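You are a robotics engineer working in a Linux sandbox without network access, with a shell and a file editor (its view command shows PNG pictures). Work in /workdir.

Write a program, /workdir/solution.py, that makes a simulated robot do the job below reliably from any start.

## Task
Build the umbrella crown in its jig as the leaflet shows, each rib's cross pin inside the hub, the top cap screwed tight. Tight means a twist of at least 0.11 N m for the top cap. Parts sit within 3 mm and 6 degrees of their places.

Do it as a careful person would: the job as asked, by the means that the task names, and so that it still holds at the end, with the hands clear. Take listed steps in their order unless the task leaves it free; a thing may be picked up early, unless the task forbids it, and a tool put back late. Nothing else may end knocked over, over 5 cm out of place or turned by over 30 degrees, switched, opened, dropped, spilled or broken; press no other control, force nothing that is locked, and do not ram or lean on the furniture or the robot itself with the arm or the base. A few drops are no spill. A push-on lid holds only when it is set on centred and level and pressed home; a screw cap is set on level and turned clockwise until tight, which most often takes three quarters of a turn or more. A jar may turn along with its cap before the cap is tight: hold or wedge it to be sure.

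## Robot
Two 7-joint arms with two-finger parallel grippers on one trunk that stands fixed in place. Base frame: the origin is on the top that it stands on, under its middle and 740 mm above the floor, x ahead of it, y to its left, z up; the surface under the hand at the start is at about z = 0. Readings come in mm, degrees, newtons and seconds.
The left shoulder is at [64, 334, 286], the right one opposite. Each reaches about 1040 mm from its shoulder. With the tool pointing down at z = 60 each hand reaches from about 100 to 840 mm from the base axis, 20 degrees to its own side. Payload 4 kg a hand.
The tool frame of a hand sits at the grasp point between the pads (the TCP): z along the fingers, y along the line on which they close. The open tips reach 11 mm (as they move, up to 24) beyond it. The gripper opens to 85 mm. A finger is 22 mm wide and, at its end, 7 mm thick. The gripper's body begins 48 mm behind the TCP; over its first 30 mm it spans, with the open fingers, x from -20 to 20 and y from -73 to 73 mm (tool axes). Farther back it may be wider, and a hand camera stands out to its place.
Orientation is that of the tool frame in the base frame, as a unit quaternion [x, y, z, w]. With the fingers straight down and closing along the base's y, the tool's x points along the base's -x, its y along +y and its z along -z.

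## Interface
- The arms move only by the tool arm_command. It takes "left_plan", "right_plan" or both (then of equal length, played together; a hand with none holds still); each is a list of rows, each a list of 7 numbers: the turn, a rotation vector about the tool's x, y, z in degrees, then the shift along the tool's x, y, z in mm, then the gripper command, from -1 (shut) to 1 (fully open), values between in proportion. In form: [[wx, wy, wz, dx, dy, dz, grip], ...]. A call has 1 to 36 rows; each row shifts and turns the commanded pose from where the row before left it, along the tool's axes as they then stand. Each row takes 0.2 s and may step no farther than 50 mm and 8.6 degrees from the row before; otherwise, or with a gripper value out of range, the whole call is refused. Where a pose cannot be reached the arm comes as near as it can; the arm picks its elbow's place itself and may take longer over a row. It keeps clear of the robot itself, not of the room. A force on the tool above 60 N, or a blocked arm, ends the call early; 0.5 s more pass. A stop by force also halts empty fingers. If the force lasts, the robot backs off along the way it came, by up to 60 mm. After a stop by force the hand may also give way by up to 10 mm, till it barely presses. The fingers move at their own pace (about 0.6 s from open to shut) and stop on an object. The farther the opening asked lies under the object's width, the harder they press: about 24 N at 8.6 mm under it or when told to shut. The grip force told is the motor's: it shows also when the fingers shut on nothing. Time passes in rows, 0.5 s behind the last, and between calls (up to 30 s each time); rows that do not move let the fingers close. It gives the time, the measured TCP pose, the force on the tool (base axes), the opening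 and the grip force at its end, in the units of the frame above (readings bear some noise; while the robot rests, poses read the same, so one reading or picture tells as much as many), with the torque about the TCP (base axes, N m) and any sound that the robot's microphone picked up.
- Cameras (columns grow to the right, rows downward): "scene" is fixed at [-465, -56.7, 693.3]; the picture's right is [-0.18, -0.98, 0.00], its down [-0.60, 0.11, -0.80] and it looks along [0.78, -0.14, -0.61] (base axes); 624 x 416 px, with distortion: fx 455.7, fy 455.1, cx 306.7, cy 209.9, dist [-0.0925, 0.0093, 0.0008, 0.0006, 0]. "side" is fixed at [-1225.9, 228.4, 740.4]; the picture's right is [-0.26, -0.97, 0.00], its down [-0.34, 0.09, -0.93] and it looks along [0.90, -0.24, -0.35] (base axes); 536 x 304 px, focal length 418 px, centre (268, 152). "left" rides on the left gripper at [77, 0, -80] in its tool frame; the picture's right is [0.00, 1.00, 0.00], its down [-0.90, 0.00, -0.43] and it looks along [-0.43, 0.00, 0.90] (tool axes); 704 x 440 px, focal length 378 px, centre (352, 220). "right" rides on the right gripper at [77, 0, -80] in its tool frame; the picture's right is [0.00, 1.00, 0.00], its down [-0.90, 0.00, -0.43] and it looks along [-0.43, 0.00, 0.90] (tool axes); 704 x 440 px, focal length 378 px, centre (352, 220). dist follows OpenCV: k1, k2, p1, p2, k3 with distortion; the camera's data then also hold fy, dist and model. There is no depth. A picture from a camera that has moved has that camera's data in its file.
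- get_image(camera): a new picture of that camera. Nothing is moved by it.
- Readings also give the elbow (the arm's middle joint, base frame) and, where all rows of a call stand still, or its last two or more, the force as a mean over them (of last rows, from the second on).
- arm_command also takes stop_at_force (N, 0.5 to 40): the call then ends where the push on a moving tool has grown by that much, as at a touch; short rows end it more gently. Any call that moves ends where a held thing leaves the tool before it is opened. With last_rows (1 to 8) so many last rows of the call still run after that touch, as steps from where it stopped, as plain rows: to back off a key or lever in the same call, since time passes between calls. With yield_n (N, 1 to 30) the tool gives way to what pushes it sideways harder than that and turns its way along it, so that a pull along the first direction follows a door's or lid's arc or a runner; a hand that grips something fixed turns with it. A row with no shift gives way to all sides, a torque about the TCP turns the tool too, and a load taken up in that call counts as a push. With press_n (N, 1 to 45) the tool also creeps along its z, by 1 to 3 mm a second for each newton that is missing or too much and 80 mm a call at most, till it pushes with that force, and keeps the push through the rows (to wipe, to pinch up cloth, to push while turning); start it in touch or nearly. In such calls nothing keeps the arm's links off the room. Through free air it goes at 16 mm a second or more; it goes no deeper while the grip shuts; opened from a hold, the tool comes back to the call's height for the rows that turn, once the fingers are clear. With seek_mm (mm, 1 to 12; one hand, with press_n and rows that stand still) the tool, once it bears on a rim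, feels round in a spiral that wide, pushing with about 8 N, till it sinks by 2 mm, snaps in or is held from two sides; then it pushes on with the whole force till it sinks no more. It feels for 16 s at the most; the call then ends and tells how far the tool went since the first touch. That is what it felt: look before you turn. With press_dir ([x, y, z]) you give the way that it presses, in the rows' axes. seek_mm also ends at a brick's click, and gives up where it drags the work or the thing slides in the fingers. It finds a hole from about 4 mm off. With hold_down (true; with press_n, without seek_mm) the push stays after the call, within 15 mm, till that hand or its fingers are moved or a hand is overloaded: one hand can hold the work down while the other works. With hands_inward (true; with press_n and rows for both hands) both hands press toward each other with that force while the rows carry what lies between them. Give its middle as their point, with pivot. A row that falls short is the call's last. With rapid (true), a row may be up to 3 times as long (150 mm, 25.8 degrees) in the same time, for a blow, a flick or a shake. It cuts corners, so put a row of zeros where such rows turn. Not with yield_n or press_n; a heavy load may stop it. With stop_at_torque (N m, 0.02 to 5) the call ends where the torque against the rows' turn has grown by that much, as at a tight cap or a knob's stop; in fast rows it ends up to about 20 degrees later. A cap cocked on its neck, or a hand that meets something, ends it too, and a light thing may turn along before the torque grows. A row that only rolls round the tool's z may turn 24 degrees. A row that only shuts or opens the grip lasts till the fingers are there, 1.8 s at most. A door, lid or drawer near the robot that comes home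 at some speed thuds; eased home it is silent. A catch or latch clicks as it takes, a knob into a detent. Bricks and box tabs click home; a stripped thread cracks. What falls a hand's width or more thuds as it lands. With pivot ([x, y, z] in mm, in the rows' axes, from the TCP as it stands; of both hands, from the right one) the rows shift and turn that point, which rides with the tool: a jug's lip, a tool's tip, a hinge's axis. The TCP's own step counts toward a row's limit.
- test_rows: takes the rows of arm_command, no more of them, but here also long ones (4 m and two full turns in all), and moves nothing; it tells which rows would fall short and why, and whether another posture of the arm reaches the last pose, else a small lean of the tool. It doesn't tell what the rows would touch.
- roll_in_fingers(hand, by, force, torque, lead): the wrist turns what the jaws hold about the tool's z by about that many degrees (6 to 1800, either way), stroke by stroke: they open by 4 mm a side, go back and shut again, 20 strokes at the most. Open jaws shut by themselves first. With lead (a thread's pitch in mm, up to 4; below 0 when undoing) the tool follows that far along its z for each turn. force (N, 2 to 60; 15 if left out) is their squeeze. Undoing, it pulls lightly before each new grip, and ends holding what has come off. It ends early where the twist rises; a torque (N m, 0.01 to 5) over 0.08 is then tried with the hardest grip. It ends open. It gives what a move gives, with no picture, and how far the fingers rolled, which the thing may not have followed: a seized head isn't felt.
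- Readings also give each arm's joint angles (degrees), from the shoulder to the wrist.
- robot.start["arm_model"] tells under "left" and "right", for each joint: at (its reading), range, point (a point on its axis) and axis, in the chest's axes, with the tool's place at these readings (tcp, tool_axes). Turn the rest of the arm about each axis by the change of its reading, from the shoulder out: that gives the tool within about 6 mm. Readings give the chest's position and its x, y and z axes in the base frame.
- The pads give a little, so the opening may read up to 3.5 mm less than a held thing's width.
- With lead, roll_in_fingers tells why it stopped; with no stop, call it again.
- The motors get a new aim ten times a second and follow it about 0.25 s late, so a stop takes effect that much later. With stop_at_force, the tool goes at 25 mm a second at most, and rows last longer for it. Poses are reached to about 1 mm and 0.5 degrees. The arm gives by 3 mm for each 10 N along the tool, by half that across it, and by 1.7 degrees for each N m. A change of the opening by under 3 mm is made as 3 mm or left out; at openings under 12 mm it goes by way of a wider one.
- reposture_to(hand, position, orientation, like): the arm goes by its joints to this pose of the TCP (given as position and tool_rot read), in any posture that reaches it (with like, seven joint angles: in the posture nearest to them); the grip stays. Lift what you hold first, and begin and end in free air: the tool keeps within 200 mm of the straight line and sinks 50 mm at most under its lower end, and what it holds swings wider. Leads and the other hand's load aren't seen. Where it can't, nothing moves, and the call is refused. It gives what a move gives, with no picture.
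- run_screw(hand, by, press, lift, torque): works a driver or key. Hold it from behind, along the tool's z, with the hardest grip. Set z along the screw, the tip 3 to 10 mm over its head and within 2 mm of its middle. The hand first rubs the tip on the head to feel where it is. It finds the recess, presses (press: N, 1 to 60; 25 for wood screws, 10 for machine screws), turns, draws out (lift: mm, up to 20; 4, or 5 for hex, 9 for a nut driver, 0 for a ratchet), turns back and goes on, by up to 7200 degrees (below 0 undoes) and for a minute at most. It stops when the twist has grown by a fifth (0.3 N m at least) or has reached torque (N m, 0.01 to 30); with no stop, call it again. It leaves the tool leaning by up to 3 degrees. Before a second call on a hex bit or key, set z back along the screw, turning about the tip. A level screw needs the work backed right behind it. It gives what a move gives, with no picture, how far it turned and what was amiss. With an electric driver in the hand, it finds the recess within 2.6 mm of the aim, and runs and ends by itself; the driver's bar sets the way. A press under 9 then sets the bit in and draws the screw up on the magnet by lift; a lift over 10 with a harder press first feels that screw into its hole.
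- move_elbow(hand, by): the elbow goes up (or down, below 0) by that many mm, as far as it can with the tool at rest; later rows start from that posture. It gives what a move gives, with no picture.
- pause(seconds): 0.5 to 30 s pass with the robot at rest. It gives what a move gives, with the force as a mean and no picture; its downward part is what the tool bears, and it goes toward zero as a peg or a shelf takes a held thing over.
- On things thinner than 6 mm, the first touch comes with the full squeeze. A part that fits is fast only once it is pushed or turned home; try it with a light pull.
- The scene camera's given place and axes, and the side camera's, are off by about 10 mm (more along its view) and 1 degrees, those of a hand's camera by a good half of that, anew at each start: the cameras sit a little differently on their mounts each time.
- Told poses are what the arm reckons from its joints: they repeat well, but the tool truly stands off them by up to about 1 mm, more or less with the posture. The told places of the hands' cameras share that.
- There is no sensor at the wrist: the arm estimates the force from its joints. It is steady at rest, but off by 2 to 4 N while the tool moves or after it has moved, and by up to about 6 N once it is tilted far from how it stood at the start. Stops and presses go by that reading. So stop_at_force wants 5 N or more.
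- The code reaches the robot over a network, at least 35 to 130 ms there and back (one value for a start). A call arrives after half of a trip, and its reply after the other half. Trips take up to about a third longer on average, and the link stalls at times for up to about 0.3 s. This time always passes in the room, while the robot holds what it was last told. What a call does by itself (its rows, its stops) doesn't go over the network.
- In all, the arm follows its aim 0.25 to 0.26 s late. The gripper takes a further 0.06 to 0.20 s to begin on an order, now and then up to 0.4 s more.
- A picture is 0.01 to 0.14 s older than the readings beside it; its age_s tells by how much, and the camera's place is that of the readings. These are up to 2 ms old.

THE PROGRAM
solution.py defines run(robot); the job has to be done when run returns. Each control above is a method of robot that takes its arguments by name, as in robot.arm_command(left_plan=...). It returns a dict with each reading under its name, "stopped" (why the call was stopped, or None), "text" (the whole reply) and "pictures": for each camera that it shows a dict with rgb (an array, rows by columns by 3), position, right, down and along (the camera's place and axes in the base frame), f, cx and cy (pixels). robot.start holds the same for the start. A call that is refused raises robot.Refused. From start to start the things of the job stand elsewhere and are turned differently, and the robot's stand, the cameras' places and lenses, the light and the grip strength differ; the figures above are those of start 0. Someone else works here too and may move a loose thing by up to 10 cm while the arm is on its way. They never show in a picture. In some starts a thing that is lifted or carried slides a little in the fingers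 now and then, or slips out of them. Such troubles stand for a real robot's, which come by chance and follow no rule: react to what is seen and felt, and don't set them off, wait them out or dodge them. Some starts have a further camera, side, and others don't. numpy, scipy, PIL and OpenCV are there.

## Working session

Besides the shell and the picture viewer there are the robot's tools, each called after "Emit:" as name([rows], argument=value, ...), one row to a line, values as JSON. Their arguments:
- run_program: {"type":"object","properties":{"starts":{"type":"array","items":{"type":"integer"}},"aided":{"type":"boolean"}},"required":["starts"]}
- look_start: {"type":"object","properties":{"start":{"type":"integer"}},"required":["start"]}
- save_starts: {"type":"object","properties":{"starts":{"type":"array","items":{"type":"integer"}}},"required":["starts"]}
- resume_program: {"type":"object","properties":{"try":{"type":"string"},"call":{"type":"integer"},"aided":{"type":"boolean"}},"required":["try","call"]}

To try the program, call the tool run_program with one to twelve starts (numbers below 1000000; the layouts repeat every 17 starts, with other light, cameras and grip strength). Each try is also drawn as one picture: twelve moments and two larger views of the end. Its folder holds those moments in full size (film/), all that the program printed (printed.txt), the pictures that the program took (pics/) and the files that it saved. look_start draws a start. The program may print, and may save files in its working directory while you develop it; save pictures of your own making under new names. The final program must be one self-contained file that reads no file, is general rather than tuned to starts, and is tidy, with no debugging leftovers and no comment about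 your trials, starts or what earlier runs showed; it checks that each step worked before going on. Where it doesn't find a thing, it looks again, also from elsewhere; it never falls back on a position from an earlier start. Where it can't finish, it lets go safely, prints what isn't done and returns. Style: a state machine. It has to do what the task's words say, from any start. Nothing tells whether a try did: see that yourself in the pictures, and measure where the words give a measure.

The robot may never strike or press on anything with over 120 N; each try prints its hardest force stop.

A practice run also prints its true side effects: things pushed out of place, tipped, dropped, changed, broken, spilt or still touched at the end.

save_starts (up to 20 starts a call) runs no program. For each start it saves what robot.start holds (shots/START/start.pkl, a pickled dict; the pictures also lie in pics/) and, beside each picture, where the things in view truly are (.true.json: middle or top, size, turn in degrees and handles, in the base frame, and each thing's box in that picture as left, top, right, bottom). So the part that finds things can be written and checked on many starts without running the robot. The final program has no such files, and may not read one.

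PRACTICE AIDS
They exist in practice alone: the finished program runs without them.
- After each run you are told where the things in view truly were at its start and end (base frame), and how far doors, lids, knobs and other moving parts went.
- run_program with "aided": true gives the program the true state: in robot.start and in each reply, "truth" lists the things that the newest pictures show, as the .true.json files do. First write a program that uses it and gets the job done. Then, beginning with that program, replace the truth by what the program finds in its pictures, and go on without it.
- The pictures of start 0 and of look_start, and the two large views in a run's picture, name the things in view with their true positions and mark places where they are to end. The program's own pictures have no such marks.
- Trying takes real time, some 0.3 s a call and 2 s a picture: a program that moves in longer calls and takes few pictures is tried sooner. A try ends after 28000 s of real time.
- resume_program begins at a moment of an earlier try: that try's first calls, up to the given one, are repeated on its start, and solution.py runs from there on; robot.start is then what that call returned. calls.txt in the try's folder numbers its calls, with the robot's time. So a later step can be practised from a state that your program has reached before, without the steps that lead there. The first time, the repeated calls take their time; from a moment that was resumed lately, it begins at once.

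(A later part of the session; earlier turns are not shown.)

```bash
cd /workdir && cat src/f_plan.py
```

```text
# ---------------------------------------------------------------- grips and plans


@lru_cache(maxsize=None)
def hand_balls(gap):
    """Balls (x, y, z, radius) that cover the hand at an opening, in tool axes."""
    tip, y = tip_reach(gap), gap / 2
    side = [(x, y + 3.5, tip - z, 4.5) for x in (-7, 0, 7) for z in (4.5, 12, 20, 28)]
    side += [(0, y + 9, tip - 11, 8), (0, y + 9, tip - 24, 8), (0, y + 15, tip - 42, 14),
             (0, 42 + 0.3 * y, -58, 19), (0, 26, -68, 21), (84, 22, -93, 18), (-42, 12, -83, 19)]
    middle = [(0, 0, -68, 20), (0, 0, -112, 46), (55, 0, -95, 18), (84, 0, -93, 18), (0, 0, -165, 48),
              (48, 0, -168, 35), (0, 0, -230, 50), (0, 0, -305, 60)]
    return np.array(side + [(x, -y, z, r) for x, y, z, r in side] + middle, float)


@lru_cache(maxsize=None)
def finger_points(gap):
    """Points just inside the fingers and the palm at an opening, in tool axes."""
    ys = [side * (gap / 2 + y) for side in (1, -1) for y in (2, 6)]
    return np.array([*product((-10, 0, 10), ys, tip_reach(gap) - np.arange(0.5, 30, 2.5)), (0, 0, -46)])


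def backed(tool, distance):
    """A tool pose drawn back along the fingers."""
    return tool.shifted(-distance * tool.R[:, 2])


def along(poses, pitch):
    """Poses a pitch apart on the straight lines through some that are all turned alike."""
    return poses[:1] + [Pose(p, b.R) for a, b in zip(poses, poses[1:])
                        for p in np.linspace(a.p, b.p, int(norm(b.p - a.p) / pitch) + 2)[1:]]


# Where the fingers close on a part, how wide it is there, and how far their tips may pass that point.
Hold = namedtuple("Hold", "place width bites cost", defaults=[0])
# A straight way for a hand, the opening on it, and the joint angles with which it begins.
Plan = namedtuple("Plan", "arm way opening cost width joints", defaults=[0, None, None])

TIP_HEIGHT, CRUISE_HEIGHT, SAFE_HEIGHT, RIB_RADIUS = 130.0, 138.0, 160.0, 64.6
HANDOVER_COST = 80


class Step:
    """One part of the build: where it may be gripped, and where it ends in the jig.

    seat is the height of the part's foot in the crown, entry where it meets the crown on its way
    down, and end how far the hand takes it; it may bear that much (slack) higher. proof is the
    share of its edges that has to be seen in the crown.
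    """

    def __init__(self, name, holds, seat, entry=TIP_HEIGHT, end=None, slack=2.0, sector=0, proof=0.4):
        self.name, self.kind, self.holds, self.sector, self.proof = name, KINDS[name], holds, sector, proof
        self.seat, self.entry, self.end, self.slack = seat, entry, end or seat, slack
        self.beyond = 0 if name == "runner" else max(4, slack)
        spins = [("spin", angle) for angle in {"shaft": (5, -5, *range(-10, -56, -5)), "hub": (5, -5, 0)}.get(name, ())]
        self.remedies = [("centre", 1), *[("sight", 45)] * (name == "shaft"), ("seek", 2), *spins[:2],
                         ("seek", 4), *spins[2:]]

    def goals(self, jig):
        """The poses in which the part is right in the jig."""
        if self.name == "rib":
            return [jig @ upright([0, 0, 0], 60 * self.sector) @ Pose([RIB_RADIUS, 0, self.seat])]
        return [jig @ upright([0, 0, self.seat], yaw) for yaw in range(0, 360, self.kind.period or 15)]

    def balls(self, pose):
        """Balls that outline the part at a pose."""
        points = self.kind.bulk.points
        points = points[::len(points) // 60 + 1]
        return np.c_[pose.apply(points), np.full(len(points), 2.0)]

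    def upper_side(self, part):
        """The part's pose, turned over if it is the same that way and then lies more upright."""
        return max((part @ side for side in self.kind.sides), key=lambda pose: pose.R[2, 2])

    @staticmethod
    def skew(held):
        """How far the fingers point from straight down the part, given its pose in the hand."""
        return angle_between(held.R[:, 2], -UP)

    @staticmethod
    def stands(held, width):
        """Whether a hand that holds the part so can stand it on a level."""
        balls = hand_balls(width)
        return (held.local(balls[:, :3])[:, 2] - balls[:, 3] > np.where(balls[:, 3] > 10, 4, -5)).all()

    def grips(self, part, leans, floor, tight=False):
        """Tool pose, opening, cost and width of each way to grip the part with level jaws.

        For a tight place there are more of them, with a narrow opening and nearer to the pads' edges.
        """
        axis = self.kind.axis(part)
        lying = abs(axis[2]) < 0.97
        yaws = (bearing(axis) + vec(0, 180) if lying
                else part.yaw + np.arange(0, 360, 60 if self.name == "shaft" else 5 if tight else 15))
        spares = (6,) if tight else (11, 7) if self.name == "rib" else (16, 8)
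        for side, yaw, hold in product(self.kind.sides, yaws, self.holds):
            pose = part @ side
            square = angle_about(heading(yaw + 90), pose.R[:, 2], UP)
            bites = (6.5, 3) if lying and part.tilt > 3 else hold.bites
            angles = {*leans, square} if len(leans) > 1 and abs(square) < 50 else leans
            for lean, bite, edge in product(angles, bites, (0, 1.5)[:1 + tight]):
                R, anchor = tool_down(yaw, lean), pose.apply(hold.place)
                behind = np.clip((0.3 * bite + edge) / np.tan(np.radians(max(abs(lean), 1))), 2, 18 if edge else 11)
                corner = (anchor - np.copysign(behind, lean) * heading(yaw)) * FLAT
                corner[2] = max(anchor[2] - bite, floor + 0.7)
                tool = Pose(corner - R @ vec(np.copysign(11, lean), 0, tip_reach(hold.width)), R)
                held = tool.inverse() @ pose
                if self.skew(held) > 91 and len(self.kind.sides) > 1:
                    continue
                if self.kind.shape.distance(held.local(finger_points(hold.width))).min() < 0:
                    continue
                cost = abs(lean) / 6 + 5 * (bite != bites[0]) + 3 * edge
                if self.skew(held) < (40 if self.name == "shaft" else 5):
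                    cost += hold.cost
                elif self.name != "shaft" and self.stands(held, hold.width):
                    cost += hold.cost + 12 + self.skew(held) / 8
                else:
                    cost += HANDOVER_COST + 20 - hold.cost + abs(lean) / 6
                for spare in spares:
                    yield tool, hold.width + spare, cost + 6 * (spare != spares[0]), hold.width

    def in_jaws(self, held, gap):
        """The part's pose in the hand once the jaws have shut on it and turned it square to them."""
        kind, jaws = self.kind, vec(0, 1, 0)
        axis = kind.axis(held)
        grip = held.apply(kind.middle) + axis * ((tip_reach(gap) * UP - held.apply(kind.middle)) @ axis)
        held = held.spun(grip, np.cross(axis, jaws) / norm(np.cross(axis, jaws)) * (angle_between(axis, jaws) - 90))
        if kind.length:
            axis, period = kind.axis(held), 180 if self.name == "rib" else 60
            edgewise = period / 2 * (gap > (4.7 if self.name == "rib" else 9.6))
            held = held.spun(grip, axis * wrap(angle_about(axis, held.R[:, 1], jaws) + edgewise, period))
        return min((held.shifted(-grip * jaws) @ side for side in kind.sides), key=self.skew)


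RIB_HOLDS = [Hold((x, 0, 3), 3.7, (4,), cost) for x, cost in ((-12, 0), (6, 8), (-32, 12), (26, 20))]
STEPS = [
    Step("shaft", [Hold((0, 0, 80), 9, (18, 4)), Hold((0, 0, 28), 9, (4,), 20)], 12, entry=34, slack=10),
    Step("runner", [Hold((0, 0, 28), 25.6, (6, 1.5)), Hold((0, 0, 8), 17, (4,), 20)], 34, end=39),
    Step("spring", [Hold((0, 0, 15), 14.4, (8, 3))], 66, proof=0.3),
    Step("hub", [Hold((0, 0, 15), 35.4, (6, 2)), Hold((0, 0, 5), 18, (4,), 20)], 87.3),
    *[Step("rib", RIB_HOLDS, 103, entry=113, slack=1.2, sector=sector) for sector in range(6)],
    Step("plate", [Hold((0, 0, 6), 16.8, (1.3,)), Hold((0, 0, 1.5), 33.6, (3,), 20)], 108.3, slack=1.5, proof=0.52),
    Step("washer", [Hold((0, 0, 3), 21.6, (2.1,))], 117.3),
    Step("cap", [Hold((0, 0, 10), 27.2, (6, 1))], 123.3, end=127.1)]


def best_plan(bench, options, but=None, least=1.5, allowed=None):
    """The best of the plans that has room and is in reach, with its joint angles; or None."""
    def shunned(plan):
        end = plan.way[-1]
        fails = sum(norm(end.p - bad.p) < 40 and (end.R * bad.R).sum() > 2.8 for bad in plan.arm.failures)
        return plan._replace(cost=plan.cost + 25 * fails + bench.crowding(plan.arm.shoulder, end.p) / 4)

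    best = None
    for plan in sorted(map(shunned, options), key=lambda option: option.cost):
        if best and plan.cost >= best.cost:
            break
        if not all(map(plan.arm.spans, plan.way)):
            continue
        room = bench.clearance(along(plan.way, 12), hand_balls(plan.opening), but)
        cost = plan.cost + 1.5 * max(0, 6 - room) + 5 * max(0, 1.5 - room)
        if room < least or (best and cost >= best.cost) or (allowed and not allowed(plan)):
            continue
        arm, aloft = plan.arm, plan.arm.raised(plan.way[0], max(SAFE_HEIGHT, plan.way[0].p[2]))
        joints = arm.posture(plan.way)
        if joints is not None and arm.within_limits(arm.inverse(aloft, joints)):
            cost += abs(joints[2]) / 8 + max(0, 35 - joints[3]) / 3 + max(0, 15 - joints[5])
            cost += max(0, abs(joints[6]) - 120) / 15 + abs(joints[6] - arm.joints[6]) / 50
            if not best or cost < best.cost:
                best = plan._replace(cost=cost, joints=joints)
    return best


def climbs(arm, pose, joints):
    """For each of a row of heights: the poses that lead up to it, or as far as they can, and the joints there."""
    top = None
    for z in np.arange(SAFE_HEIGHT, 481, 25):
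        poses = [pose] + [arm.raised(pose, level) for level in sorted({SAFE_HEIGHT, z}) if level > pose.p[2] + 1]
        there = arm.inverse(poses[-1], joints)
        if there is not None and (np.abs(there) < arm.limits[:, 1]).all():
            top = poses, there
        yield top


def free_way(bench, arm, goal, joints, balls, base=None):
    """The poses that lead up, the joint angles to swing through, and the poses that lead down to the goal.

    With a base angle, the arm turns to it before it changes its posture.
    """
    best = None
    for level, ends in enumerate(zip(climbs(arm, arm.aim, arm.joints), climbs(arm, goal, joints))):
        if not all(ends):
            continue
        (up, a), (down, b) = ends
        stops = [a, b] if base is None else [a, np.r_[base, a[1:]], np.r_[base, b[1:]], b]
        swing = np.vstack([np.linspace(p, q, int(np.abs(q - p)[:6].max() / 2 + abs(q - p)[6] / 12) + 2)
                           for p, q in zip(stops, stops[1:])])
        room = 99
        if bench:
            aloft = [pose for pose in along(up, 20) + along(down, 20) if pose.p[2] > SAFE_HEIGHT - 2]
            room = min(bench.clearance([arm.forward(q)[0] for q in swing], balls),
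                       bench.clearance(aloft, balls) + 12, min(map(arm.elbow_room, swing)) + 15)
        cost = level / 2 + max(0, 18 - room)
        if room > 1 and (not best or cost < best[0]):
            best = cost, (up[1:], stops[1:], down[::-1])
        if room > 18:
            break


def plan_handover(bench, step, giver, held, taker, spots):
    """Plans for both hands by which the other one takes the part from above; or None for both."""
    own, pairs = hand_balls(round(giver.gap)), []
    for side in step.kind.sides:
        for tool, opening, cost, width in step.grips(Pose(), [0], -np.inf):
            tool, other = held @ side @ tool, hand_balls(opening)
            centres = np.array([pose.apply(other[:, :3]) for pose in along([backed(tool, 70), tool], 5)])
            room = (norm(centres[:, :, None] - own[:, :3]) - other[:, 3:] - own[:, 3]).min()
            if room > 1.5:
                pairs.append((cost - 3 * min(room, 12), tool, opening, width))
    middle, across = held.apply(step.kind.middle), unit(giver.shoulder - taker.shoulder)
    for _, tool, opening, width in sorted(pairs, key=lambda pair: pair[0])[:3]:
        apart = unit(tool.R[:, 2] - UP)
        level = turn(unit(np.cross(apart, across)) * angle_between(apart, across))
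        for z, spot in product((170, 260), spots):
            options = []
            for yaw, roll in product((0, -25, 25), range(0, 360, 30)):
                giving = Pose(spot + z * UP, turn_z(yaw) @ turn(roll * across) @ level) @ Pose(-middle)
                taking = giving @ tool
                if max(giving.R[2, 2], taking.R[2, 2]) < 0.1:
                    options.append([Plan(giver, [giving, backed(giving, 70)], round(giver.gap) + 16),
                                    Plan(taker, [backed(taking, 70), taking], opening, 0, width)])
            options = [[best_plan(bench, [plan], least=10) for plan in pair] for pair in options
                       if all(plan.arm.spans(pose) for plan in pair for pose in plan.way)]
            if any(map(all, options)):
                return min(filter(all, options), key=lambda pair: pair[0].cost + pair[1].cost)
    return None, None
```

```bash
cd /workdir && cat src/g_move.py
```

```text
# ---------------------------------------------------------------- both arms over the bench


class Hands:
    """Moves one arm at a time over the bench and keeps the other out of its way."""

    def __init__(self, robot):
        self.arms = [Arm(robot, "right"), Arm(robot, "left")]
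        self.arm, self.bench = self.arms[0], None

    @property
    def other(self):
        return self.arms[self.arm is self.arms[0]]

    def go(self, *poses, **options):
        self.insist(self.arm.move(*poses, **options))

    def insist(self, why):
        if why:
            raise Trouble(f"the {self.arm.hand} arm stopped: {why}")
        if self.arm.has_lost_load():
            raise Trouble(f"the {self.arm.hand} hand has lost its part")

    def travel(self, goal, joints=None):
        """Takes the hand up, over the things on the bench, and down to the goal."""
        arm, bench = self.arm, self.bench
        joints = arm.posture([goal]) if joints is None else joints
        if joints is None:
            raise NoWay("a place is out of reach")
        balls = np.vstack([hand_balls(round(arm.gap)), arm.load])
        for base in [None, *(arm.base_angle(bench.jig.p) + vec(0, -25, 25, -50, 50) if bench else ())]:
            way = free_way(bench, arm, goal, joints, balls, base)
            log("WAY", base, way is not None) if base is not None else None
            if way:
                up, stops, down = way
                if up:
                    self.go(*up, step=45)
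                with suppress(NoWay):
                    for stop in stops:
                        self.insist(arm.swing_to(down[0] if stop is stops[-1] else arm.forward(stop)[0], stop))
                    return self.go(*down[1:], rest=2)
        raise NoWay("there is no free way for the hand")

    def park(self, arm):
        """Folds an arm up over its own base."""
        if not arm.parked:
            self.arm = arm
            joints = vec(arm.base_angle(arm.home), -2, 0, 22, 0, 113, np.clip(arm.joints[6], -90, 90))
            self.travel(arm.forward(joints)[0], joints)
            arm.parked = True

    def use(self, arm):
        """Gives the bench to one arm."""
        self.park(self.arms[arm is self.arms[0]])
        self.arm = arm
        if arm.jig is None:
            self.calibrate(self.bench.jig)

    def look_round(self, place):
        """Four views from a place high over the bench."""
        arm, views = self.arm, []
        inward = bearing(arm.shoulder - place)
        for angle in vec(135, 45, -45, -135) * np.copysign(1, arm.joints[6]):
            self.travel(Pose(place, tool_down(inward + angle)))
            views.append(arm.look())
        return views

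    def look_at(self, place):
        """Up to four views of a place on the bench, from as near as there is room."""
        def reach(arm):
            return norm((place - arm.shoulder)[:2]) - 330 * (arm is self.arm) * (norm((place - arm.shoulder)[:2]) < 680)

        self.use(min(self.arms, key=reach))
        arm, views = self.arm, []
        arm.ask_gap(85)
        inward, toward = bearing(arm.shoulder - place), unit((self.bench.jig.p - place) * FLAT)
        for yaw in inward + vec(135, 45, -45, -135) * np.copysign(1, arm.joints[6]):
            options = [Plan(arm, [arm.raised(Pose(place + 30 * heading(yaw) + aside * toward, tool_down(yaw)), z)], 85,
                            z / 4 + aside / 3) for z, aside in product((210, 260, 310, 360), (0, 50, 100, 150))]
            plan = best_plan(self.bench, options, least=15)
            if plan:
                with suppress(NoWay):
                    self.travel(plan.way[0], plan.joints)
                    views.append(arm.look())
        return views

    def calibrate(self, near):
        """Learns how the camera sits and where this arm finds the jig; returns the views."""
        arm, views = self.arm, []
        inward, place = bearing(arm.shoulder - near.p), near.p + 185 * UP
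        side = np.copysign(1, arm.joints[6])
        arm.ask_gap(85)
        self.travel(Pose(place + (0 if self.bench else 200) * UP, tool_down(inward + 90 * side)))
        self.go(Pose(place, arm.aim.R), rest=2)
        views.append(arm.look())
        self.travel(Pose(place, tool_down(inward - 90 * side)))
        views.append(arm.look())
        for shift in (-45, 45):
            self.go(Pose(place + arm.aim.R @ vec(20, shift, 0), arm.aim.R), rest=2)
            views.append(arm.look())
        mount, jig = calibrate(views, near)
        log("CAL", arm.hand, mount, jig.pose.p, jig.pose.yaw, jig.support)
        if jig.support < 0.55:
            raise Trouble("the jig is not seen clearly")
        turns = round((near.yaw - jig.pose.yaw) / 60) if self.bench else 0
        arm.mount, arm.jig = mount, jig.pose @ upright([0, 0, 0], 60 * turns)
        return views
```

```bash
cd /workdir && sed -n 1,280p src/h_job.py
```

```text
# ---------------------------------------------------------------- the job

LEANS = (0, 12, -12, 24, -24, 36, -36, 44, -48)
FINE_LEANS = [side * lean for lean in (0.1, 4, 8, 12, 18, 24, 30, 36, 42, 48) for side in (1, -1)]
TIGHT_TWIST, LEAST_THREAD, MOST_THREAD = 0.22, 900, 2600
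STATES_PER_STEP = 130


class Job(Hands):
    """The state machine: each state is a method that returns the next one, or None at the end."""

    def __init__(self, robot):
        super().__init__(robot)
        self.room = np.array([robot.start["pictures"]["scene"]["position"], OPEN_ROOM])
        self.todo, self.troubles, self.patience, self.views = list(STEPS), 0, 12, []
        self.sighting = self.plan = self.taking = self.goal = self.held = self.grip_view = None
        self.exact = self.missing = False
        self.lookouts, self.visited, self.turned = None, [], 0

    @property
    def step(self):
        return self.todo[0]

    def hold(self, held):
        """Notes the part's pose in the hand; None if the hand is empty."""
        self.held = held
        self.arm.load = NO_LOAD if held is None else self.step.balls(held)
        self.arm.load_gap = 0 if held is None else self.arm.gap

    def let_go(self, opening):
        self.hold(None)
        self.arm.set_gap(opening)

    # -------- finding

    def survey(self):
        """Finds the jig, the leaflet, the walls and the parts, from above."""
        for arm in self.arms:
            arm.move(arm.aim.at_height(400))
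        if self.views:
            self.views += self.look_round(self.arm.aim.p + 90 * heading(self.troubles * 120))
        else:
            for self.arm in self.arms:
                self.views += self.look_round(self.arm.aim.p)
                self.park(self.arms[0])
        near = find_jig(self.views)
        if near is None:
            raise Trouble("the jig is not found")
        self.views += self.calibrate(near)
        for view in self.views:
            if view.hand == self.arm.hand:
                view.set_mount(self.arm.mount)
        leaflet, shoulders = find_leaflet(self.views, self.arm.jig), [arm.shoulder for arm in self.arms]
        if leaflet is None and self.troubles < 2:
            raise Trouble("the leaflet is not found")
        self.bench = Bench(self.arm.jig, leaflet, Walls(self.views, self.arm.jig, shoulders, self.room), shoulders)
        self.bench.update(self.views)
        for arm in self.arms:
            arm.walls = self.bench.walls
        self.views, self.troubles, self.patience = [], 0, STATES_PER_STEP
        log("SEEN", leaflet and (leaflet.p, leaflet.yaw), {n: [(s.pose.p[:2].round().tolist(), round(s.score, 2)) for s in v[:6 if n == "rib" else 2]] for n, v in self.bench.seen.items()})
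        return self.choose

    def choose(self):
        """Picks the part for the next step and a way to grip it."""
        if not self.todo:
            return self.finish
        log("STEP", self.step.name, self.step.sector)
        if not self.missing:
            for least, self.sighting in product((1.5, -8), self.bench.likely(self.step.name)):
                self.plan = self.plan_grip(self.sighting.pose, least)
                if self.plan:
                    return self.approach
        return self.search

    def miss(self, *places):
        """Notes that the part is to be looked for, beginning at these places and where it seemed to be."""
        places += tuple(s.pose.p for s in self.bench.seen[self.step.name][:3] if not s.stray)
        self.missing, self.visited = True, []
        self.lookouts = self.bench.lookouts(places)

    def search(self):
        """Looks for the part from the next lookout."""
        step, bench = self.step, self.bench
        if self.lookouts is None:
            self.miss()
        if not self.lookouts:
            print(f"No {step.name} is found that a hand can grip.")
            return self.give_up
        place = self.lookouts.pop(0)
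        views = self.look_at(place)
        self.visited.append(place)
        if step.name != "cap" and norm(place - bench.jig.p) < 60 and self.is_seated(views):
            bench.loose[step.name] -= 1
            return self.advance
        if step.name == "shaft" and bench.shaft_waits:
            self.missing = not any(s.score > 0.12 for s in bench.update(views, place, 250)["shaft"])
            return self.choose
        finds = locate(views, step.kind, bench, place) if len(views) > 1 else []
        log("SEARCH", place, [(f.pose.p.round(1).tolist(), round(f.pose.tilt), round(f.support, 2), round(f.agreement, 2)) for f in finds])
        for find in finds:
            middle = find.pose.apply(step.kind.middle) * FLAT
            if find.support + find.agreement > 0.9 and min(norm(middle - p) for p in self.visited) > 70:
                self.lookouts.insert(0, middle)
                break
            if find.support + find.agreement > 1.0 and find.agreement > 0.56:
                bench.add_stray(step.name, find.pose)
                self.missing = False
                return self.choose
        return self.search

    def is_seated(self, views):
        """Whether the views show the part in its place in the crown."""
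        step, jig = self.step, self.arm.jig
        goal = step.goals(jig)[0]
        screen = Shape(Placed(JIG, jig), *[Placed(SHAFT, STEPS[0].goals(jig)[0])][:len(self.bench.built)])
        found = fit(views, step.kind.shape, goal, [1.5, 1.5, 0, 0, 0, 2 if step.kind.period else 0],
                    screen=screen.hides)
        log("CHECK", step.name, found.pose.p - goal.p, round(found.pose.yaw - goal.yaw, 1), round(found.support, 2), found.count)
        return found.support > step.proof and norm(found.pose.p - goal.p) < 2.5

    # -------- taking a part

    def plan_grip(self, part, least=1.5):
        """The best way for a hand to grip the part: so that it goes straight into the crown, if that can be."""
        return (least > 0 and self.grip_among(part, least, True)) or self.grip_among(part, least, False)

    def grip_among(self, part, least, direct):
        """The best way to come to the part and to take it away again, among the direct grips or all; or None."""
        step, bench = self.step, self.bench
        low, high = step.kind.span(part)
        off_axis = norm((part.apply(step.kind.middle) - bench.jig.p)[:2])
        threaded = off_axis < 8 and low > 8 and part.tilt < 20
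        guided = threaded or (step.name == "shaft" and part.tilt < 20) or low > 95
        clear = max(high + 90, SAFE_HEIGHT if off_axis < 190 else 0)

        def allowed(plan):
            out, grip = plan.way[0].p - plan.way[1].p, step.upper_side(part).inverse() @ plan.way[1]
            if direct and all(plan.arm.posture([goal.at_height(z) @ grip for z in (CRUISE_HEIGHT, step.end)]) is None
                              for goal in step.goals(bench.jig)[:3]):
                return False
            return guided or bench.clearance(along([Pose(9 * unit(out)), Pose(out)], 5), step.balls(part), part.p) > 0

        if direct and step.upper_side(part).R[2, 2] < 0.997:
            return None
        leans, options = (0,) if direct or threaded else LEANS if least > 0 else FINE_LEANS, []
        for tool, opening, cost, width in step.grips(part, leans, bench.floor(part.p), least < 0):
            if least < 0 and bench.clearance([tool], hand_balls(opening), part.p) < least:
                continue
            way = [backed(tool, (clear + 24 - tool.p[2]) / max(0.85, -tool.R[2, 2])), tool]
            options += [Plan(arm, way, opening, cost + 12 * (arm is not self.arm), width) for arm in self.arms]
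        plan = best_plan(bench, options, part.p, least, allowed)
        log("PLAN", direct, plan and (plan.arm.hand, plan.way[1].p, round(wrap(plan.way[1].yaw + 180)), round(plan.way[1].tilt), plan.opening, round(plan.cost), plan.joints.round()))
        return plan

    def approach(self):
        """Goes over the part and looks where it is now; it may have been moved."""
        step, bench, old = self.step, self.bench, self.sighting
        if self.plan.cost > HANDOVER_COST - 15:
            for arm in self.arms:
                if arm.jig is None:
                    self.use(arm)
        self.use(self.plan.arm)
        self.arm.ask_gap(self.plan.opening)
        self.travel(self.plan.way[0], self.plan.joints)
        view = self.arm.look()
        fresh = [s for s in bench.update([view], old.pose.p, 130).get(step.name, []) if s.score > 0.12]
        log("REFIND", [(s.pose.p.round(1).tolist(), round(s.pose.yaw, 1), round(s.score, 2)) for s in fresh])
        if fresh and not old.stray:
            self.sighting = min(fresh, key=lambda s: norm(s.pose.p - old.pose.p))
        elif old.pose.tilt < 1:
            self.confirm(view)
        return self.descend

    def confirm(self, view):
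        """Corrects the pose of the chosen, upright part by a view; returns the change."""
        step, bench, part = self.step, self.bench, self.sighting.pose
        kind, foot = (KINDS["stand"], Pose(6 * UP)) if bench.shaft_waits else (step.kind, Pose())
        base = part @ foot.inverse()
        found = kind.settle(view, base)
        spin = wrap(found.pose.yaw - base.yaw, 30 if bench.shaft_waits else kind.period) if kind.period else 0
        log("NEAR", found.pose.p - base.p, round(spin, 1), round(found.support, 2))
        if found.support < 0.36:
            bench.forget(step.name, part.p)
            self.miss(part.p)
            self.missing = self.sighting.stray or not bench.likely(step.name) or step.name != "rib"
            raise Trouble(f"the {step.name} is not where it was seen")
        self.sighting = self.sighting._replace(pose=Pose(found.pose.p, turn_z(spin) @ base.R) @ foot)
        return self.sighting.pose @ part.inverse()

    def descend(self):
        """Settles the grip, comes near the part and looks at it once more."""
        step, arm, part = self.step, self.arm, self.sighting.pose
        self.plan = self.plan_grip(part) or self.plan_grip(part, max(-8, -3 - self.troubles))
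        if self.plan is None:
            self.bench.forget(step.name, part.p)
            self.miss(part.p)
            self.missing = not self.bench.likely(step.name)
            raise Trouble(f"there is no room to grip the {step.name}")
        if self.plan.arm is not arm:
            return self.approach
        high, tool = self.plan.way
        arm.ask_gap(self.plan.opening)
        if norm(high.p - arm.aim.p) > 25 or np.abs(self.plan.joints - arm.joints).max() > 12:
            self.travel(high, self.plan.joints)
        self.go(high, backed(tool, max(0, step.kind.span(part)[1] + 24 - tool.p[2]) + 20), rest=2)
        self.exact = part.tilt < 1 and (step.name != "shaft" or self.bench.shaft_waits)
        if self.exact:
            change = self.confirm(arm.look())
            if norm(change.apply(tool.p) - tool.p) > 6 or abs(change.yaw) > 8:
                self.go(high)
                return self.descend
            self.plan = self.plan._replace(way=[change @ high, change @ tool])
        return self.grasp

    def grasp(self):
        """Shuts the fingers on the part and lifts it clear."""
        step, arm, bench, part = self.step, self.arm, self.bench, self.sighting.pose
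        high, tool = self.plan.way
        self.go(backed(tool, max(0, step.kind.span(part)[1] + 24 - tool.p[2]) + 5), step=16)
        arm.move(tool, step=5, rest=1, stop_at_force=9)
        if norm(arm.pose.p - tool.p) < 5:
            arm.set_gap(0)
        log("GRIP", arm.gap, arm.pose.p - tool.p)
        if not -1.4 < arm.gap - self.plan.width < (2.8 if step.kind.length else 1.4):
            arm.set_gap(self.plan.opening)
            arm.move(high, step=15)
            bench.forget(step.name, part.p)
            self.miss(part.p)
            raise Trouble(f"the fingers missed the {step.name}")
        held = step.in_jaws(arm.pose.inverse() @ part, arm.gap)
        self.exact &= step.skew(held) < 5 or step.name == "shaft"
        self.grip_view = arm.look()
        if self.exact and step.name != "shaft":
            found = fit([self.grip_view], step.kind.shape, arm.pose @ held, [2, 2, 0, 0, 0, 3 if step.kind.period else 0])
            log("HELD", held.p, (arm.pose.inverse() @ found.pose).p - held.p, round(found.support, 2))
            held = arm.pose.inverse() @ found.pose
        self.hold(held)
        bench.take(step.name, part.p)
        if step.name == "cap" and norm((part.p - bench.jig.p)[:2]) < 4 and part.p[2] > 120 and part.tilt < 10:
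            arm.press(6)
            return self.tighten
        self.turned = 0
        if step.name == "shaft" and part.tilt < 20:
            self.go(arm.aim.shifted(30 * UP), step=10)
        elif tool.tilt > 3:
            self.go(high, step=25)
        return self.route

    def route(self):
        """Decides where the part goes from this grip: into the crown, onto the bench or into the other hand."""
        step, arm = self.step, self.arm
        if self.exact or (step.name == "shaft" and step.skew(self.held) < 40):
            self.plan = self.plan_seat()
            if self.plan:
                return self.carry
        if step.name != "shaft" and step.stands(self.held, round(arm.gap)):
            self.plan = self.plan_spot(Pose(), lambda part: self.grip_among(part, 4, True))
            if self.plan:
                return self.set_down
        if self.other.jig is not None:
            self.plan, self.taking = plan_handover(self.bench, step, arm, self.held, self.other, self.spots())
            if self.plan:
                return self.hand_over
        return self.lay_aside

    # -------- moving a part to a better grip

    def spots(self):
        """Bare places on the bench, the handiest first."""
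        arm, bench = self.arm, self.bench
        spots = [p for p in bench.bare()
                 if 165 < norm(p - bench.jig.p) < 450 and 270 < norm((p - arm.shoulder)[:2]) < 660]
        return sorted(spots, key=lambda p: norm((p - arm.pose.p)[:2]) + norm(p - bench.jig.p))[:60]

    def plan_spot(self, lie, handy):
        """A way to put the part, lying so, on a bare spot where it is handy; or None."""
        arm, bench, best = self.arm, self.bench, None
        for rank, spot in enumerate(self.spots()):
            tools = [upright(spot, yaw) @ lie @ self.held.inverse() for yaw in range(0, 360, 30)]
```

```bash
cd /workdir && sed -n 280,560p src/h_job.py
```

```text
            tools = [upright(spot, yaw) @ lie @ self.held.inverse() for yaw in range(0, 360, 30)]
            options = [Plan(arm, [tool.shifted(90 * UP), tool], round(arm.gap) + 16, rank / 3) for tool in tools]
            plan = best_plan(bench, options, least=6, allowed=lambda plan: bench.clearance(plan.way[1:], arm.load) > 20)
            if plan and (not best or plan.cost < best.cost) and handy(plan.way[1] @ self.held):
                best = plan
            if best and best.cost < rank / 3 + 8:
                break
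        log("SPOT", best and (best.way[1].p, round(best.way[1].tilt), best.joints.round(), round(best.cost)))
        return best

    def lay_aside(self):
        """Plans to put the part down on the open bench, on the side on which it lay."""
        kind = self.step.kind
        pose = kind.at_rest(self.arm.pose @ self.held, 0)
        self.plan = self.plan_spot(pose.shifted(-pose.apply(kind.middle) * FLAT), self.plan_grip)
        if self.plan is None:
            raise Trouble(f"there is no place to put the {self.step.name} down")
        return self.set_down

    def set_down(self):
        """Puts the part on the bench, to be gripped afresh."""
        step, arm = self.step, self.arm
        high, tool = self.plan.way
        self.travel(high, self.plan.joints)
        self.go(tool.shifted(12 * UP), step=20)
        why = arm.move(tool.shifted(-9 * UP), step=4, stop_at_force=6)
        log("DOWN", arm.pose.p - tool.p, why)
        self.insist("it has come down on something" if arm.pose.p[2] > tool.p[2] + 9 else None)
        pose = tool @ self.held
        self.let_go(self.plan.opening)
        self.bench.loose[step.name] += 1
        if step.upper_side(pose).R[2, 2] > 0.9999 and step.name != "shaft":
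            self.bench.add_stray(step.name, pose)
        else:
            self.miss(pose.apply(step.kind.middle))
        self.go(high, step=15)
        return self.choose

    def hand_over(self):
        """Passes the part to the other hand, which takes it as from above."""
        step, giver, taker, giving, taking = self.step, self.arm, self.other, self.plan, self.taking
        log("HANDOVER", giving.way[0].p, giving.joints.round(), taking.way[1].p, taking.joints.round())
        self.travel(giving.way[0], giving.joints)
        try:
            self.arm = taker
            taker.ask_gap(taking.opening)
            self.travel(taking.way[0], taking.joints)
            self.go(taking.way[1], step=5, rest=2, stop_at_force=10)
            part = giver.pose @ self.held
            log("BEFORE", taker.look().gap)
            taker.set_gap(0)
            log("TAKEN", taker.gap, taker.read("ft_force"))
            if not -1.6 < taker.gap - taking.width < (2.8 if step.kind.length else 1.6):
                raise Trouble(f"the other hand missed the {step.name}")
        except Trouble:
            taker.set_gap(taking.opening)
            if norm(taker.pose.p - taking.way[1].p) < 70:
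                taker.move(taking.way[0], step=15)
            self.park(taker)
            raise
        finally:
            self.arm = giver
        self.let_go(giving.opening)
        self.arm = taker
        self.hold(step.in_jaws(taker.pose.inverse() @ part, taker.gap))
        self.exact = False
        giver.move(giving.way[1], step=12)
        self.use(taker)
        return self.route

    # -------- building

    def plan_seat(self):
        """A way from the jig's edge over the crown and down to the part's place; or None."""
        step, arm, options = self.step, self.arm, []
        out = bearing((arm.pose @ self.held).p - arm.jig.p)
        edges = [(aside, 165) for aside in (0, 40, -40, 80, -80)] + [(0, 1)]
        for goal, (aside, radius) in product(step.goals(arm.jig), edges):
            edge = Pose(arm.jig.p + radius * heading(out + aside) + CRUISE_HEIGHT * UP, goal.R)
            way = [pose @ self.held.inverse() for pose in (edge, goal.at_height(CRUISE_HEIGHT), goal.at_height(step.end))]
            options.append(Plan(arm, way, round(arm.gap) + 11, abs(aside) / 10 + 30 / radius))
        balls = np.vstack([hand_balls(round(arm.gap)), arm.load])
        return best_plan(self.bench, options, least=-3, allowed=lambda plan: self.bench.clearance(plan.way[:1], balls) > 7)

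    def carry(self):
        """Takes the part to the jig's edge and looks whether it still sits in the fingers as it did."""
        step, arm, shape = self.step, self.arm, self.step.kind.shape
        self.goal = (self.plan.way[2] @ self.held).at_height(step.seat)
        log("PLACE", self.plan.way[2].p, round(wrap(self.plan.way[2].yaw + 180)), self.plan.joints.round(), round(self.plan.cost))
        self.travel(self.plan.way[0], self.plan.joints)
        if step.name != "shaft":
            view = arm.look()
            if has_slid(self.grip_view, view, shape.bodies(self.grip_view.tool @ self.held)):
                self.hold(in_hand(view, shape, arm.pose, self.held))
                self.exact = False
                return self.route
        return self.seat

    def over_seat(self, z):
        """The tool's pose with the part's foot at a height over its place."""
        return self.goal.at_height(z) @ self.held.inverse()

    def is_down(self):
        """Whether the hand has the part as far down as it has to go, by the arm's readings."""
        foot = (self.arm.pose @ self.held).p
        return foot[2] - self.step.end < self.step.slack and norm((foot - self.goal.p)[:2]) < 6

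    def seat(self):
        """Lowers the part till it bears; feels round where it bears too early."""
        step, arm = self.step, self.arm
        self.go(self.over_seat(CRUISE_HEIGHT), rest=1)
        self.go(self.over_seat(step.entry + (4 if self.exact else 12)), step=14)
        for remedy in [*step.remedies, None]:
            why = arm.move(arm.aim.at_height(self.over_seat(step.end - step.beyond).p[2]), step=5, stop_at_force=8)
            log("SEAT", step.name, (arm.pose @ self.held).p - self.goal.p, why)
            self.insist(why if why and "left the tool" in why else None)
            if remedy and not self.is_down():
                self.feel(*remedy)
            if self.is_down():
                return self.tighten if step.name == "cap" else self.release
            if norm(((arm.pose @ self.held).p - self.goal.p)[:2]) > 6:
                break
        self.go(arm.aim.at_height(self.over_seat(CRUISE_HEIGHT).p[2]), step=12)
        self.exact = False
        raise Trouble(f"the {step.name} does not go into its place")

    def feel(self, remedy, amount):
        """Brings a part that bears too early over the middle of its place, or presses it in a spiral or a turn."""
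        step, arm = self.step, self.arm
        foot = (arm.pose @ self.held).p
        if remedy == "centre":
            arm.move(arm.aim.shifted((self.goal.p - foot) * FLAT + amount * UP), rest=1)
        elif remedy == "sight" and foot[2] > step.entry - 7:
            self.hold(arm.pose.inverse() @ (arm.pose @ self.held).at_height(step.entry))
            self.go(self.over_seat(step.entry + amount), step=14, rest=2)
            self.hold(swung(arm.look(), arm.pose, self.held))
            self.go(self.over_seat(step.entry + amount), self.over_seat(step.entry + 10), step=14)
        elif remedy == "seek":
            arm.press(9, seek_mm=amount)
        elif remedy == "spin":
            part = arm.aim @ self.held
            arm.press(6, arm.aim.spun(part.p, wrap(self.goal.yaw + amount - part.yaw, 120) * UP))
        log("FEEL", remedy, amount, (arm.pose @ self.held).p - self.goal.p, arm.reply["stopped"])
        self.insist(None)

    def tighten(self):
        """Screws the cap down, stroke by stroke, till the twist rises twice in a row."""
        arm, stroke, rises = self.arm, 100, 0
        centre = arm.aim.p
        self.hold(None)
        self.bench.loose["cap"] = 1
        self.miss(centre)
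        while rises < 2:
            rolled, tight = arm.screw(stroke, TIGHT_TWIST)
            self.turned, stroke, rises = self.turned + rolled, 200, (rises + 1) * tight
            log("ROLL", rolled, tight, self.turned, arm.pose.p, arm.gap)
            if arm.gap < 27 or self.turned > MOST_THREAD or not (tight or rolled):
                arm.set_gap(42)
                self.turned = 0
                raise Trouble("the cap does not run down its thread")
            self.wind_back(vec(*centre[:2], self.step.seat + 22))
        if self.turned < LEAST_THREAD:
            return self.back_off
        self.bench.loose["cap"] = 0
        self.go(arm.aim.at_height(TIP_HEIGHT + 55), step=25)
        return self.advance

    def wind_back(self, place):
        """Turns the open hand back round the cap, for a full stroke with the elbow in its place."""
        arm = self.arm
        arm.set_gap(42)
        tools = [Pose(place, tool_down(yaw)) for yaw in range(0, 360, 20)]
        options = [(tool, joints) for tool in tools for joints in [arm.posture([tool])] if joints is not None]
        tool, joints = min(options, key=lambda option: abs(option[1][6] + 100) + 3 * abs(option[1][2]))
        self.insist(arm.swing_to(tool, joints))
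        self.go(tool, rest=1)

    def back_off(self):
        """Undoes a cap that jammed before it was down, to start it afresh."""
        arm, start = self.arm, self.arm.aim.shifted(2 * UP)
        for _ in range(int(self.turned / 160) + 2):
            self.go(start.spun(start.p, -160 * UP))
            arm.set_gap(0)
            self.go(start)
            arm.set_gap(42)
        self.turned = 0
        raise Trouble("the cap jammed on its thread")

    def release(self):
        """Lets go of the part, and looks whether it sits in its place."""
        step, arm = self.step, self.arm
        self.let_go(arm.gap + 11)
        self.bench.loose[step.name] += 1
        self.miss(self.bench.jig.p)
        self.go(arm.aim.at_height(TIP_HEIGHT + 45), step=25, rest=2)
        if not self.is_seated([arm.look()]):
            raise Trouble(f"the {step.name} is not seen in its place")
        self.bench.loose[step.name] -= 1
        return self.advance

    def advance(self):
        """Goes on to the next step."""
        step = self.todo.pop(0)
        self.bench.built.append((step.goals(self.bench.jig)[0], step.kind.bulk))
        self.troubles, self.patience, self.missing, self.lookouts = 0, STATES_PER_STEP, False, None
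        for arm in self.arms:
            arm.failures = []
        return self.choose

    # -------- when something goes wrong, and at the end

    def recover(self):
        """Finds out what the hand still holds, and goes on from there."""
        arm = self.arm
        self.troubles += 1
        if self.bench is None:
            return self.survey
        if self.plan:
            self.plan.arm.failures.append(self.plan.way[-1])
        arm.move(rest=2)
        if arm.has_lost_load():
            self.bench.loose[self.step.name] += 1
            self.miss((arm.pose @ self.held).apply(self.step.kind.middle))
            self.let_go(arm.load_gap + 12)
        if self.held is not None:
            return self.route if self.troubles % 4 else self.lay_aside
        if arm.aim.p[2] < SAFE_HEIGHT and arm.aim.tilt > 3:
            arm.move(backed(arm.aim, 50), step=15)
        return self.choose

    def give_up(self):
        """Puts down what the hand holds, takes the hand up and says what is left to do."""
        print("Not done:", ", ".join(step.name for step in self.todo))
        with suppress(Trouble):
            if self.held is not None:
                self.lay_aside()
                self.set_down()
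        arm = self.arm
        if self.held is not None:
            arm.move(arm.aim.at_height(25), step=5, stop_at_force=6)
            self.let_go(arm.gap + 12)
        arm.move(arm.raised(arm.aim, max(260, arm.aim.p[2])))

    def finish(self):
        """Takes the hand clear of the crown."""
        self.arm.move(self.arm.raised(self.arm.aim, 260), rest=2)
        log("END", self.arm.look().gap)
        print("The crown is built.")


def run(robot):
    job = Job(robot)
    state = job.survey
    while state:
        log("STATE", state, job)
        job.patience -= 1
        try:
            state = state() if job.patience else job.give_up()
        except (Trouble, robot.Refused, ValueError) as trouble:
            log("TROUBLE", trouble)
            state = job.recover if job.patience > 0 else None
```

```bash
cd /workdir && cat src/c_shapes.py
```

```text
# ---------------------------------------------------------------- shapes of the things
# A shape gives its edges as seen from an eye in its own frame: points, tangents that run
# counter-clockwise round it, and the colour step expected on the way in (zeros for any).

ANY = np.zeros(3)
LIGHTER, DARKER, BLUER = unit(vec(1, 1, 1)), unit(vec(-1, -1, -1)), unit(vec(-3, 0, 2))


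def ring(radius, z, ink=ANY, pitch=1.2):
    angles = np.linspace(0, 2 * np.pi, int(max(16, 2 * np.pi * radius / pitch)), endpoint=False)
    c, s, o = np.cos(angles), np.sin(angles), np.zeros(len(angles))
    return np.stack([radius * c, radius * s, o + z], 1), np.stack([-s, c, o], 1), o[:, None] + ink


def line(a, b, ink=ANY, pitch=1.2):
    a, b = np.asarray(a, float), np.asarray(b, float)
    n = int(max(1, norm(b - a) / pitch))
    t = (np.arange(n)[:, None] + 0.5) / n
    return a + t * (b - a), 0 * t + unit(b - a), 0 * t + ink


def join(edges):
    return tuple(np.concatenate(part) for part in zip(*edges))


def polygon(corners, z, ink=ANY, pitch=1.2, trim=0.6):
    points = np.array([[x, y, z] for x, y in corners], float)
    return join([line(a + trim * unit(b - a), b - trim * unit(b - a), ink, pitch)
                 for a, b in zip(points, np.roll(points, -1, 0))])


def moved(edges, pose):
    return pose.apply(edges[0]), edges[1] @ pose.R.T, edges[2]


def only(edges, keep):
    return tuple(part[keep] for part in edges)


def underneath(edges):
    """The same marks for a face that looks down."""
    return edges[0], -edges[1], edges[2]


def flanks(corners, bottom, top, eye, ink=ANY, pitch=1.2):
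    """The two upright edges that bound a convex prism for the eye."""
    rays = np.asarray(corners, float) - eye[:2]
    middle = rays.mean(0)
    angles = np.arctan2(middle[0] * rays[:, 1] - middle[1] * rays[:, 0], rays @ middle)
    right, left = corners[angles.argmin()], corners[angles.argmax()]
    return join([line([*right, bottom], [*right, top], ink, pitch),
                 line([*left, top], [*left, bottom], ink, pitch)])


def rectangle(x0, x1, half_width):
    return np.array([[x0, -half_width], [x1, -half_width], [x1, half_width], [x0, half_width]], float)


def bar(x0, x1, half_width, bottom, top, **options):
    return Block((rectangle(x0, x1, half_width), bottom), (rectangle(x0, x1, half_width), top), **options)


def bore(radius, bottom, top):
    """The two mouths of a hole along z."""
    return [ring(radius, top, DARKER, 0.5), underneath(ring(radius, bottom, DARKER, 0.5))]


class Drum:
    """An upright cylinder."""

    def __init__(self, radius, bottom, top, ink=ANY):
        self.radius, self.bottom, self.top, self.ink = radius, bottom, top, ink
        self.rims = join([ring(radius, top, ink), ring(radius, bottom, ink)])
        self.points, self.corners = self.rims[0], ring(radius, 0, pitch=0.3)[0][:, :2]

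    def hides(self, points, eye, grown):
        return behind_drum(points, eye, self.radius + grown, self.bottom - grown, self.top + grown)

    def distance(self, points):
        aside = norm(points[:, :2]) - self.radius
        above = np.maximum(points[:, 2] - self.top, self.bottom - points[:, 2])
        return np.where((aside > 0) & (above > 0), np.hypot(aside, above), np.maximum(aside, above))

    def edges(self, eye):
        if norm(eye[:2]) < 2 * self.radius or self.top - self.bottom < 3:
            return self.rims
        return join([self.rims, flanks(self.corners, self.bottom, self.top, eye, self.ink)])


class Dome(Drum):
    """Half an ellipsoid on a level."""

    def __init__(self, radius, bottom, top):
        super().__init__(radius, bottom, top)
        self.points = np.vstack([ring(radius, bottom)[0], [top * UP]])

    def edges(self, eye):
        scale, centre = vec(self.radius, self.radius, self.top - self.bottom), self.bottom * UP
        sight = (eye - centre) / scale
        axes = np.linalg.svd(sight[None])[2][::-1].T
        points, tangents, inks = moved(ring(1, 0, pitch=1.2 / self.radius), Pose(sight / (sight @ sight), axes))
        return join([ring(self.radius, self.bottom),
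                     only((centre + points * scale, unit(tangents * scale), inks), points[:, 2] > 0.5)])

    def hides(self, points, eye, grown):
        return behind_drum(points, eye, 0.7 * self.radius, self.bottom, (self.bottom + self.top) / 2)


class Block:
    """A convex solid through outlines (corners, z), from the bottom up."""

    def __init__(self, *layers, yaw=0.0, ink=ANY, pitch=1.2):
        pose = upright([0, 0, 0], yaw)
        levels = [np.c_[corners, np.full(len(corners), z)] for corners, z in layers]
        self.planes = np.unique(ConvexHull(pose.apply(np.vstack(levels))).equations.round(5), axis=0)
        self.points = pose.apply(join([polygon(corners, z, ANY, pitch) for corners, z in layers]
                                      + [line(a, b, ANY, pitch) for low, high in zip(levels, levels[1:])
                                         for a, b in zip(low, high) if norm(b - a) > 2])[0])
        self.faces = np.argsort(-self.points @ self.planes[:, :3].T - self.planes[:, 3])[:, :2].T
        self.ink = ink

    def hides(self, points, eye, grown):
        normals, offsets = self.planes[:, :3], self.planes[:, 3] - grown
        rate = (eye - points) @ normals.T
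        t = -(points @ normals.T + offsets) / np.where(np.abs(rate) < 1e-9, 1e-9, rate)
        enter, leave = np.where(rate < 0, t, 0).max(1), np.where(rate >= 0, t, 1).min(1)
        return leave > np.maximum(enter, 0)

    def distance(self, points):
        beyond = points @ self.planes[:, :3].T + self.planes[:, 3]
        outside = np.maximum(beyond, 0)
        corner = norm(outside) ** 2 / (norm(outside @ self.planes[:, :3]) + 1e-9)
        return np.where(outside.any(1), np.maximum(corner, beyond.max(1)), beyond.max(1))

    def edges(self, eye):
        first, second = (self.planes[:, :3] @ eye + self.planes[:, 3] > 0)[self.faces]
        tangents = unit(np.cross(*self.planes[self.faces, :3])) * np.where(first, 1, -1)[:, None]
        return only((self.points, tangents, np.outer(first != second, self.ink)), first | second)


class Placed:
    """A shape at a pose, as a solid of a larger shape."""

    def __init__(self, shape, pose):
        self.shape, self.pose, self.points = shape, pose, pose.apply(shape.points)

    def hides(self, points, eye, grown):
        return self.shape.hides(self.pose.local(points), self.pose.local(eye), grown)

    def distance(self, points):
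        return self.shape.distance(self.pose.local(points))

    def edges(self, eye):
        return moved(self.shape.outline(self.pose.local(eye)), self.pose)


class Shape:
    """Solids and further marks on them."""

    def __init__(self, *solids, marks=()):
        self.solids, self.marks = solids, list(marks)

    def hides(self, points, eye, grown=0.0):
        return np.any([solid.hides(points, eye, grown) for solid in self.solids], 0)

    def distance(self, points):
        return np.min([solid.distance(points) for solid in self.solids], 0)

    def outline(self, eye):
        edges = join([solid.edges(eye) for solid in self.solids] + self.marks)
        return only(edges, ~self.hides(edges[0], eye, -0.02))

    def bodies(self, pose):
        return [pose.apply(solid.points) for solid in self.solids]

    @cached_property
    def points(self):
        """Points that span the shape."""
        return np.vstack([solid.points for solid in self.solids])


def hub_block(inner, half_slot, outer=17.65):
    """Outline of one of the blocks between the hub's slots."""
    corner = outer * heading(30 - np.degrees(np.arcsin(half_slot / outer)))[:2]
    y = (inner / 2 - half_slot) / np.cos(np.pi / 6)
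    return np.array([[inner, -y], corner * [1, -1], [outer, 0], corner, [inner, y]])


HEXAGON = np.array([5.2 * heading(60 * k)[:2] for k in range(6)])
SLOT = rectangle(-42.9, 37.6, 0.72)
STAND = Shape(bar(-24, 24, 24, 0, 6, ink=BLUER, pitch=2), Drum(11, 6, 26))
SHAFT = Shape(Block((0.7 * HEXAGON, 0), (HEXAGON, 1.8), (HEXAGON, 88), pitch=1.0), Drum(2.9, 88, 118))
RUNNER = Shape(Drum(12.6, 24, 32), Drum(8.55, 0, 24), Drum(9.5, 0, 1),
               marks=[ring(5.45, 32, pitch=0.5), ring(5.45, 0, pitch=0.5)])
SPRING = Shape(Drum(7, 0.3, 19.7), marks=bore(5.1, 0.3, 19.7))
HUB = Shape(Drum(9, 0, 13), Drum(17.9, 13, 15), Drum(6.4, 15, 19.7),
            *[Block((hub_block(11.2, 2.1), 15), (hub_block(11.2, 2.1), 19.4),
                    (hub_block(12.2, 3.1), 21), yaw=30 + 60 * k) for k in range(6)],
            marks=[ring(5.55, 21), ring(3.17, 21, DARKER, 0.5), underneath(polygon(1.06 * HEXAGON, 0, DARKER))])
PLATE = Shape(Drum(17, 0, 3.05), Drum(8.6, 3.05, 9), marks=bore(3.15, 0, 9))
WASHER = Shape(Drum(10.8, 0, 5.9), marks=bore(3.05, 0, 5.9))
CAP = Shape(Drum(13.55, 0, 13.9), Dome(12.9, 14.8, 18), marks=[underneath(ring(3.3, 0, DARKER, 0.5))])
RIB = Shape(bar(-54.5, 42.2, 1.9, 0.1, 5.9, ink=LIGHTER, pitch=2.5), bar(42.2, 55.8, 2.9, 0.7, 5.3, ink=DARKER),
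            Placed(Shape(Drum(1.3, -3.4, 3.4)), Pose([-55.5, 0, 3], turn([90, 0, 0]))),
            marks=[polygon(SLOT, 5.9, DARKER, 2.5, 0.3), underneath(polygon(SLOT, 0.1, DARKER, 2.5, 0.3))])
RIB_BULK = Shape(bar(-57, 57, 3, 0, 6, pitch=3))
DISC = Drum(112, 0, 10.4)
LEAFLET = Shape(Block((rectangle(0, 200, 215), 0), (rectangle(130, 145, 215), 270), pitch=50))
LEAFLET_FOOT = Shape(bar(-15, 200, 232, 0, 40, pitch=50))
ARM_BASE = Shape(Drum(50, 0, 340))
ARM_ROOM = Shape(Drum(62, 0, 200), Drum(72, 200, 360), Drum(52, 360, 700))
MAST = Shape(Drum(48, 0, 80), bar(-112, 76, 24, 80, 116, pitch=50), bar(-182, -65, 35, 725, 900, pitch=50),
             Block((rectangle(-25, 25, 25), 100), (rectangle(-182, -132, 25), 725), pitch=50))
OPEN_ROOM = vec(-400, 0, 700)


class Jig(Shape):
    """The blue disc with its socket and six forked posts; x points to a post."""

    RADIUS, FLOOR, SOCKET = 112.0, 12.0, 34.0
    POST = rectangle(88.4, 100, 8)

    def __init__(self):
        super().__init__(Drum(15, 0, self.SOCKET),
                         *[Block((self.POST, 0), (self.POST, 113), yaw=60 * k) for k in range(6)])

    def outline(self, eye):
        sectors = [upright([0, 0, 0], 60 * k) for k in range(6)]
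        edges = join([ring(self.RADIUS, self.FLOOR, BLUER, 6), ring(15, self.SOCKET, LIGHTER, 2.5)]
                     + [moved(flanks(self.POST, 16, 90, s.local(eye), ANY, 5), s) for s in sectors])
        return only(edges, ~self.hides(edges[0], eye, -0.05))


JIG = Jig()


def match_jig(view, near):
    """Fits the jig to one view, starting from a rough place."""
    pose = near
    for spread, yaws in (((24, 2), np.arange(0, 60, 3)), ((3, 0.7), np.arange(-3, 3.1, 1))):
        poses = [upright(pose.p + z * UP, pose.yaw + yaw) for yaw in yaws for z in (-5, 0, 5)]
        pose = best_match(view, JIG, poses, grid(spread, spread, (0, 1)))
    return fit([view], JIG, pose, [10, 10, 10, 2, 2, 5], reaches=(8, 5, 3, 2))


def calibrate(views, near):
    """Finds how the camera sits on its mount, and the jig's pose, from views of the jig."""
    poses = [match_jig(view, near).pose for view in views]
    start = upright(np.mean([pose.p for pose in poses], 0) * [1, 1, 0], poses[0].yaw)
    poses = [pose @ upright([0, 0, 0], 60 * round((start.yaw - pose.yaw) / 60)) for pose in poses]

    def placed(x):
        for view in views:
            view.set_mount(x[:6])
        return upright(start.p + [x[6], x[7], 0], start.yaw + x[8])

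    def residuals(x):
        pose = placed(x)
        return np.concatenate([((view.project(pose.apply(points)) - found) * across).sum(1)
                               for view, points, found, across, _ in matches])

    x, spread = np.zeros(9), vec(8, 8, 8, 1, 1, 1, 20, 20, 5)
    for reach, scale in ((2, 6), (3, 1), (2, 0.4), (1.5, 0.35)):
        matches = [match_edges(view, JIG, pose, reach) for view, pose in zip(views, poses)]
        weight = np.concatenate([m[4] for m in matches])
        x = solve(residuals, x, spread, weight, scale)
        poses = [placed(x)] * len(views)
    return x[:6], Fit(poses[0], float((weight * (np.abs(residuals(x)) < 0.8)).mean()), len(weight))
```

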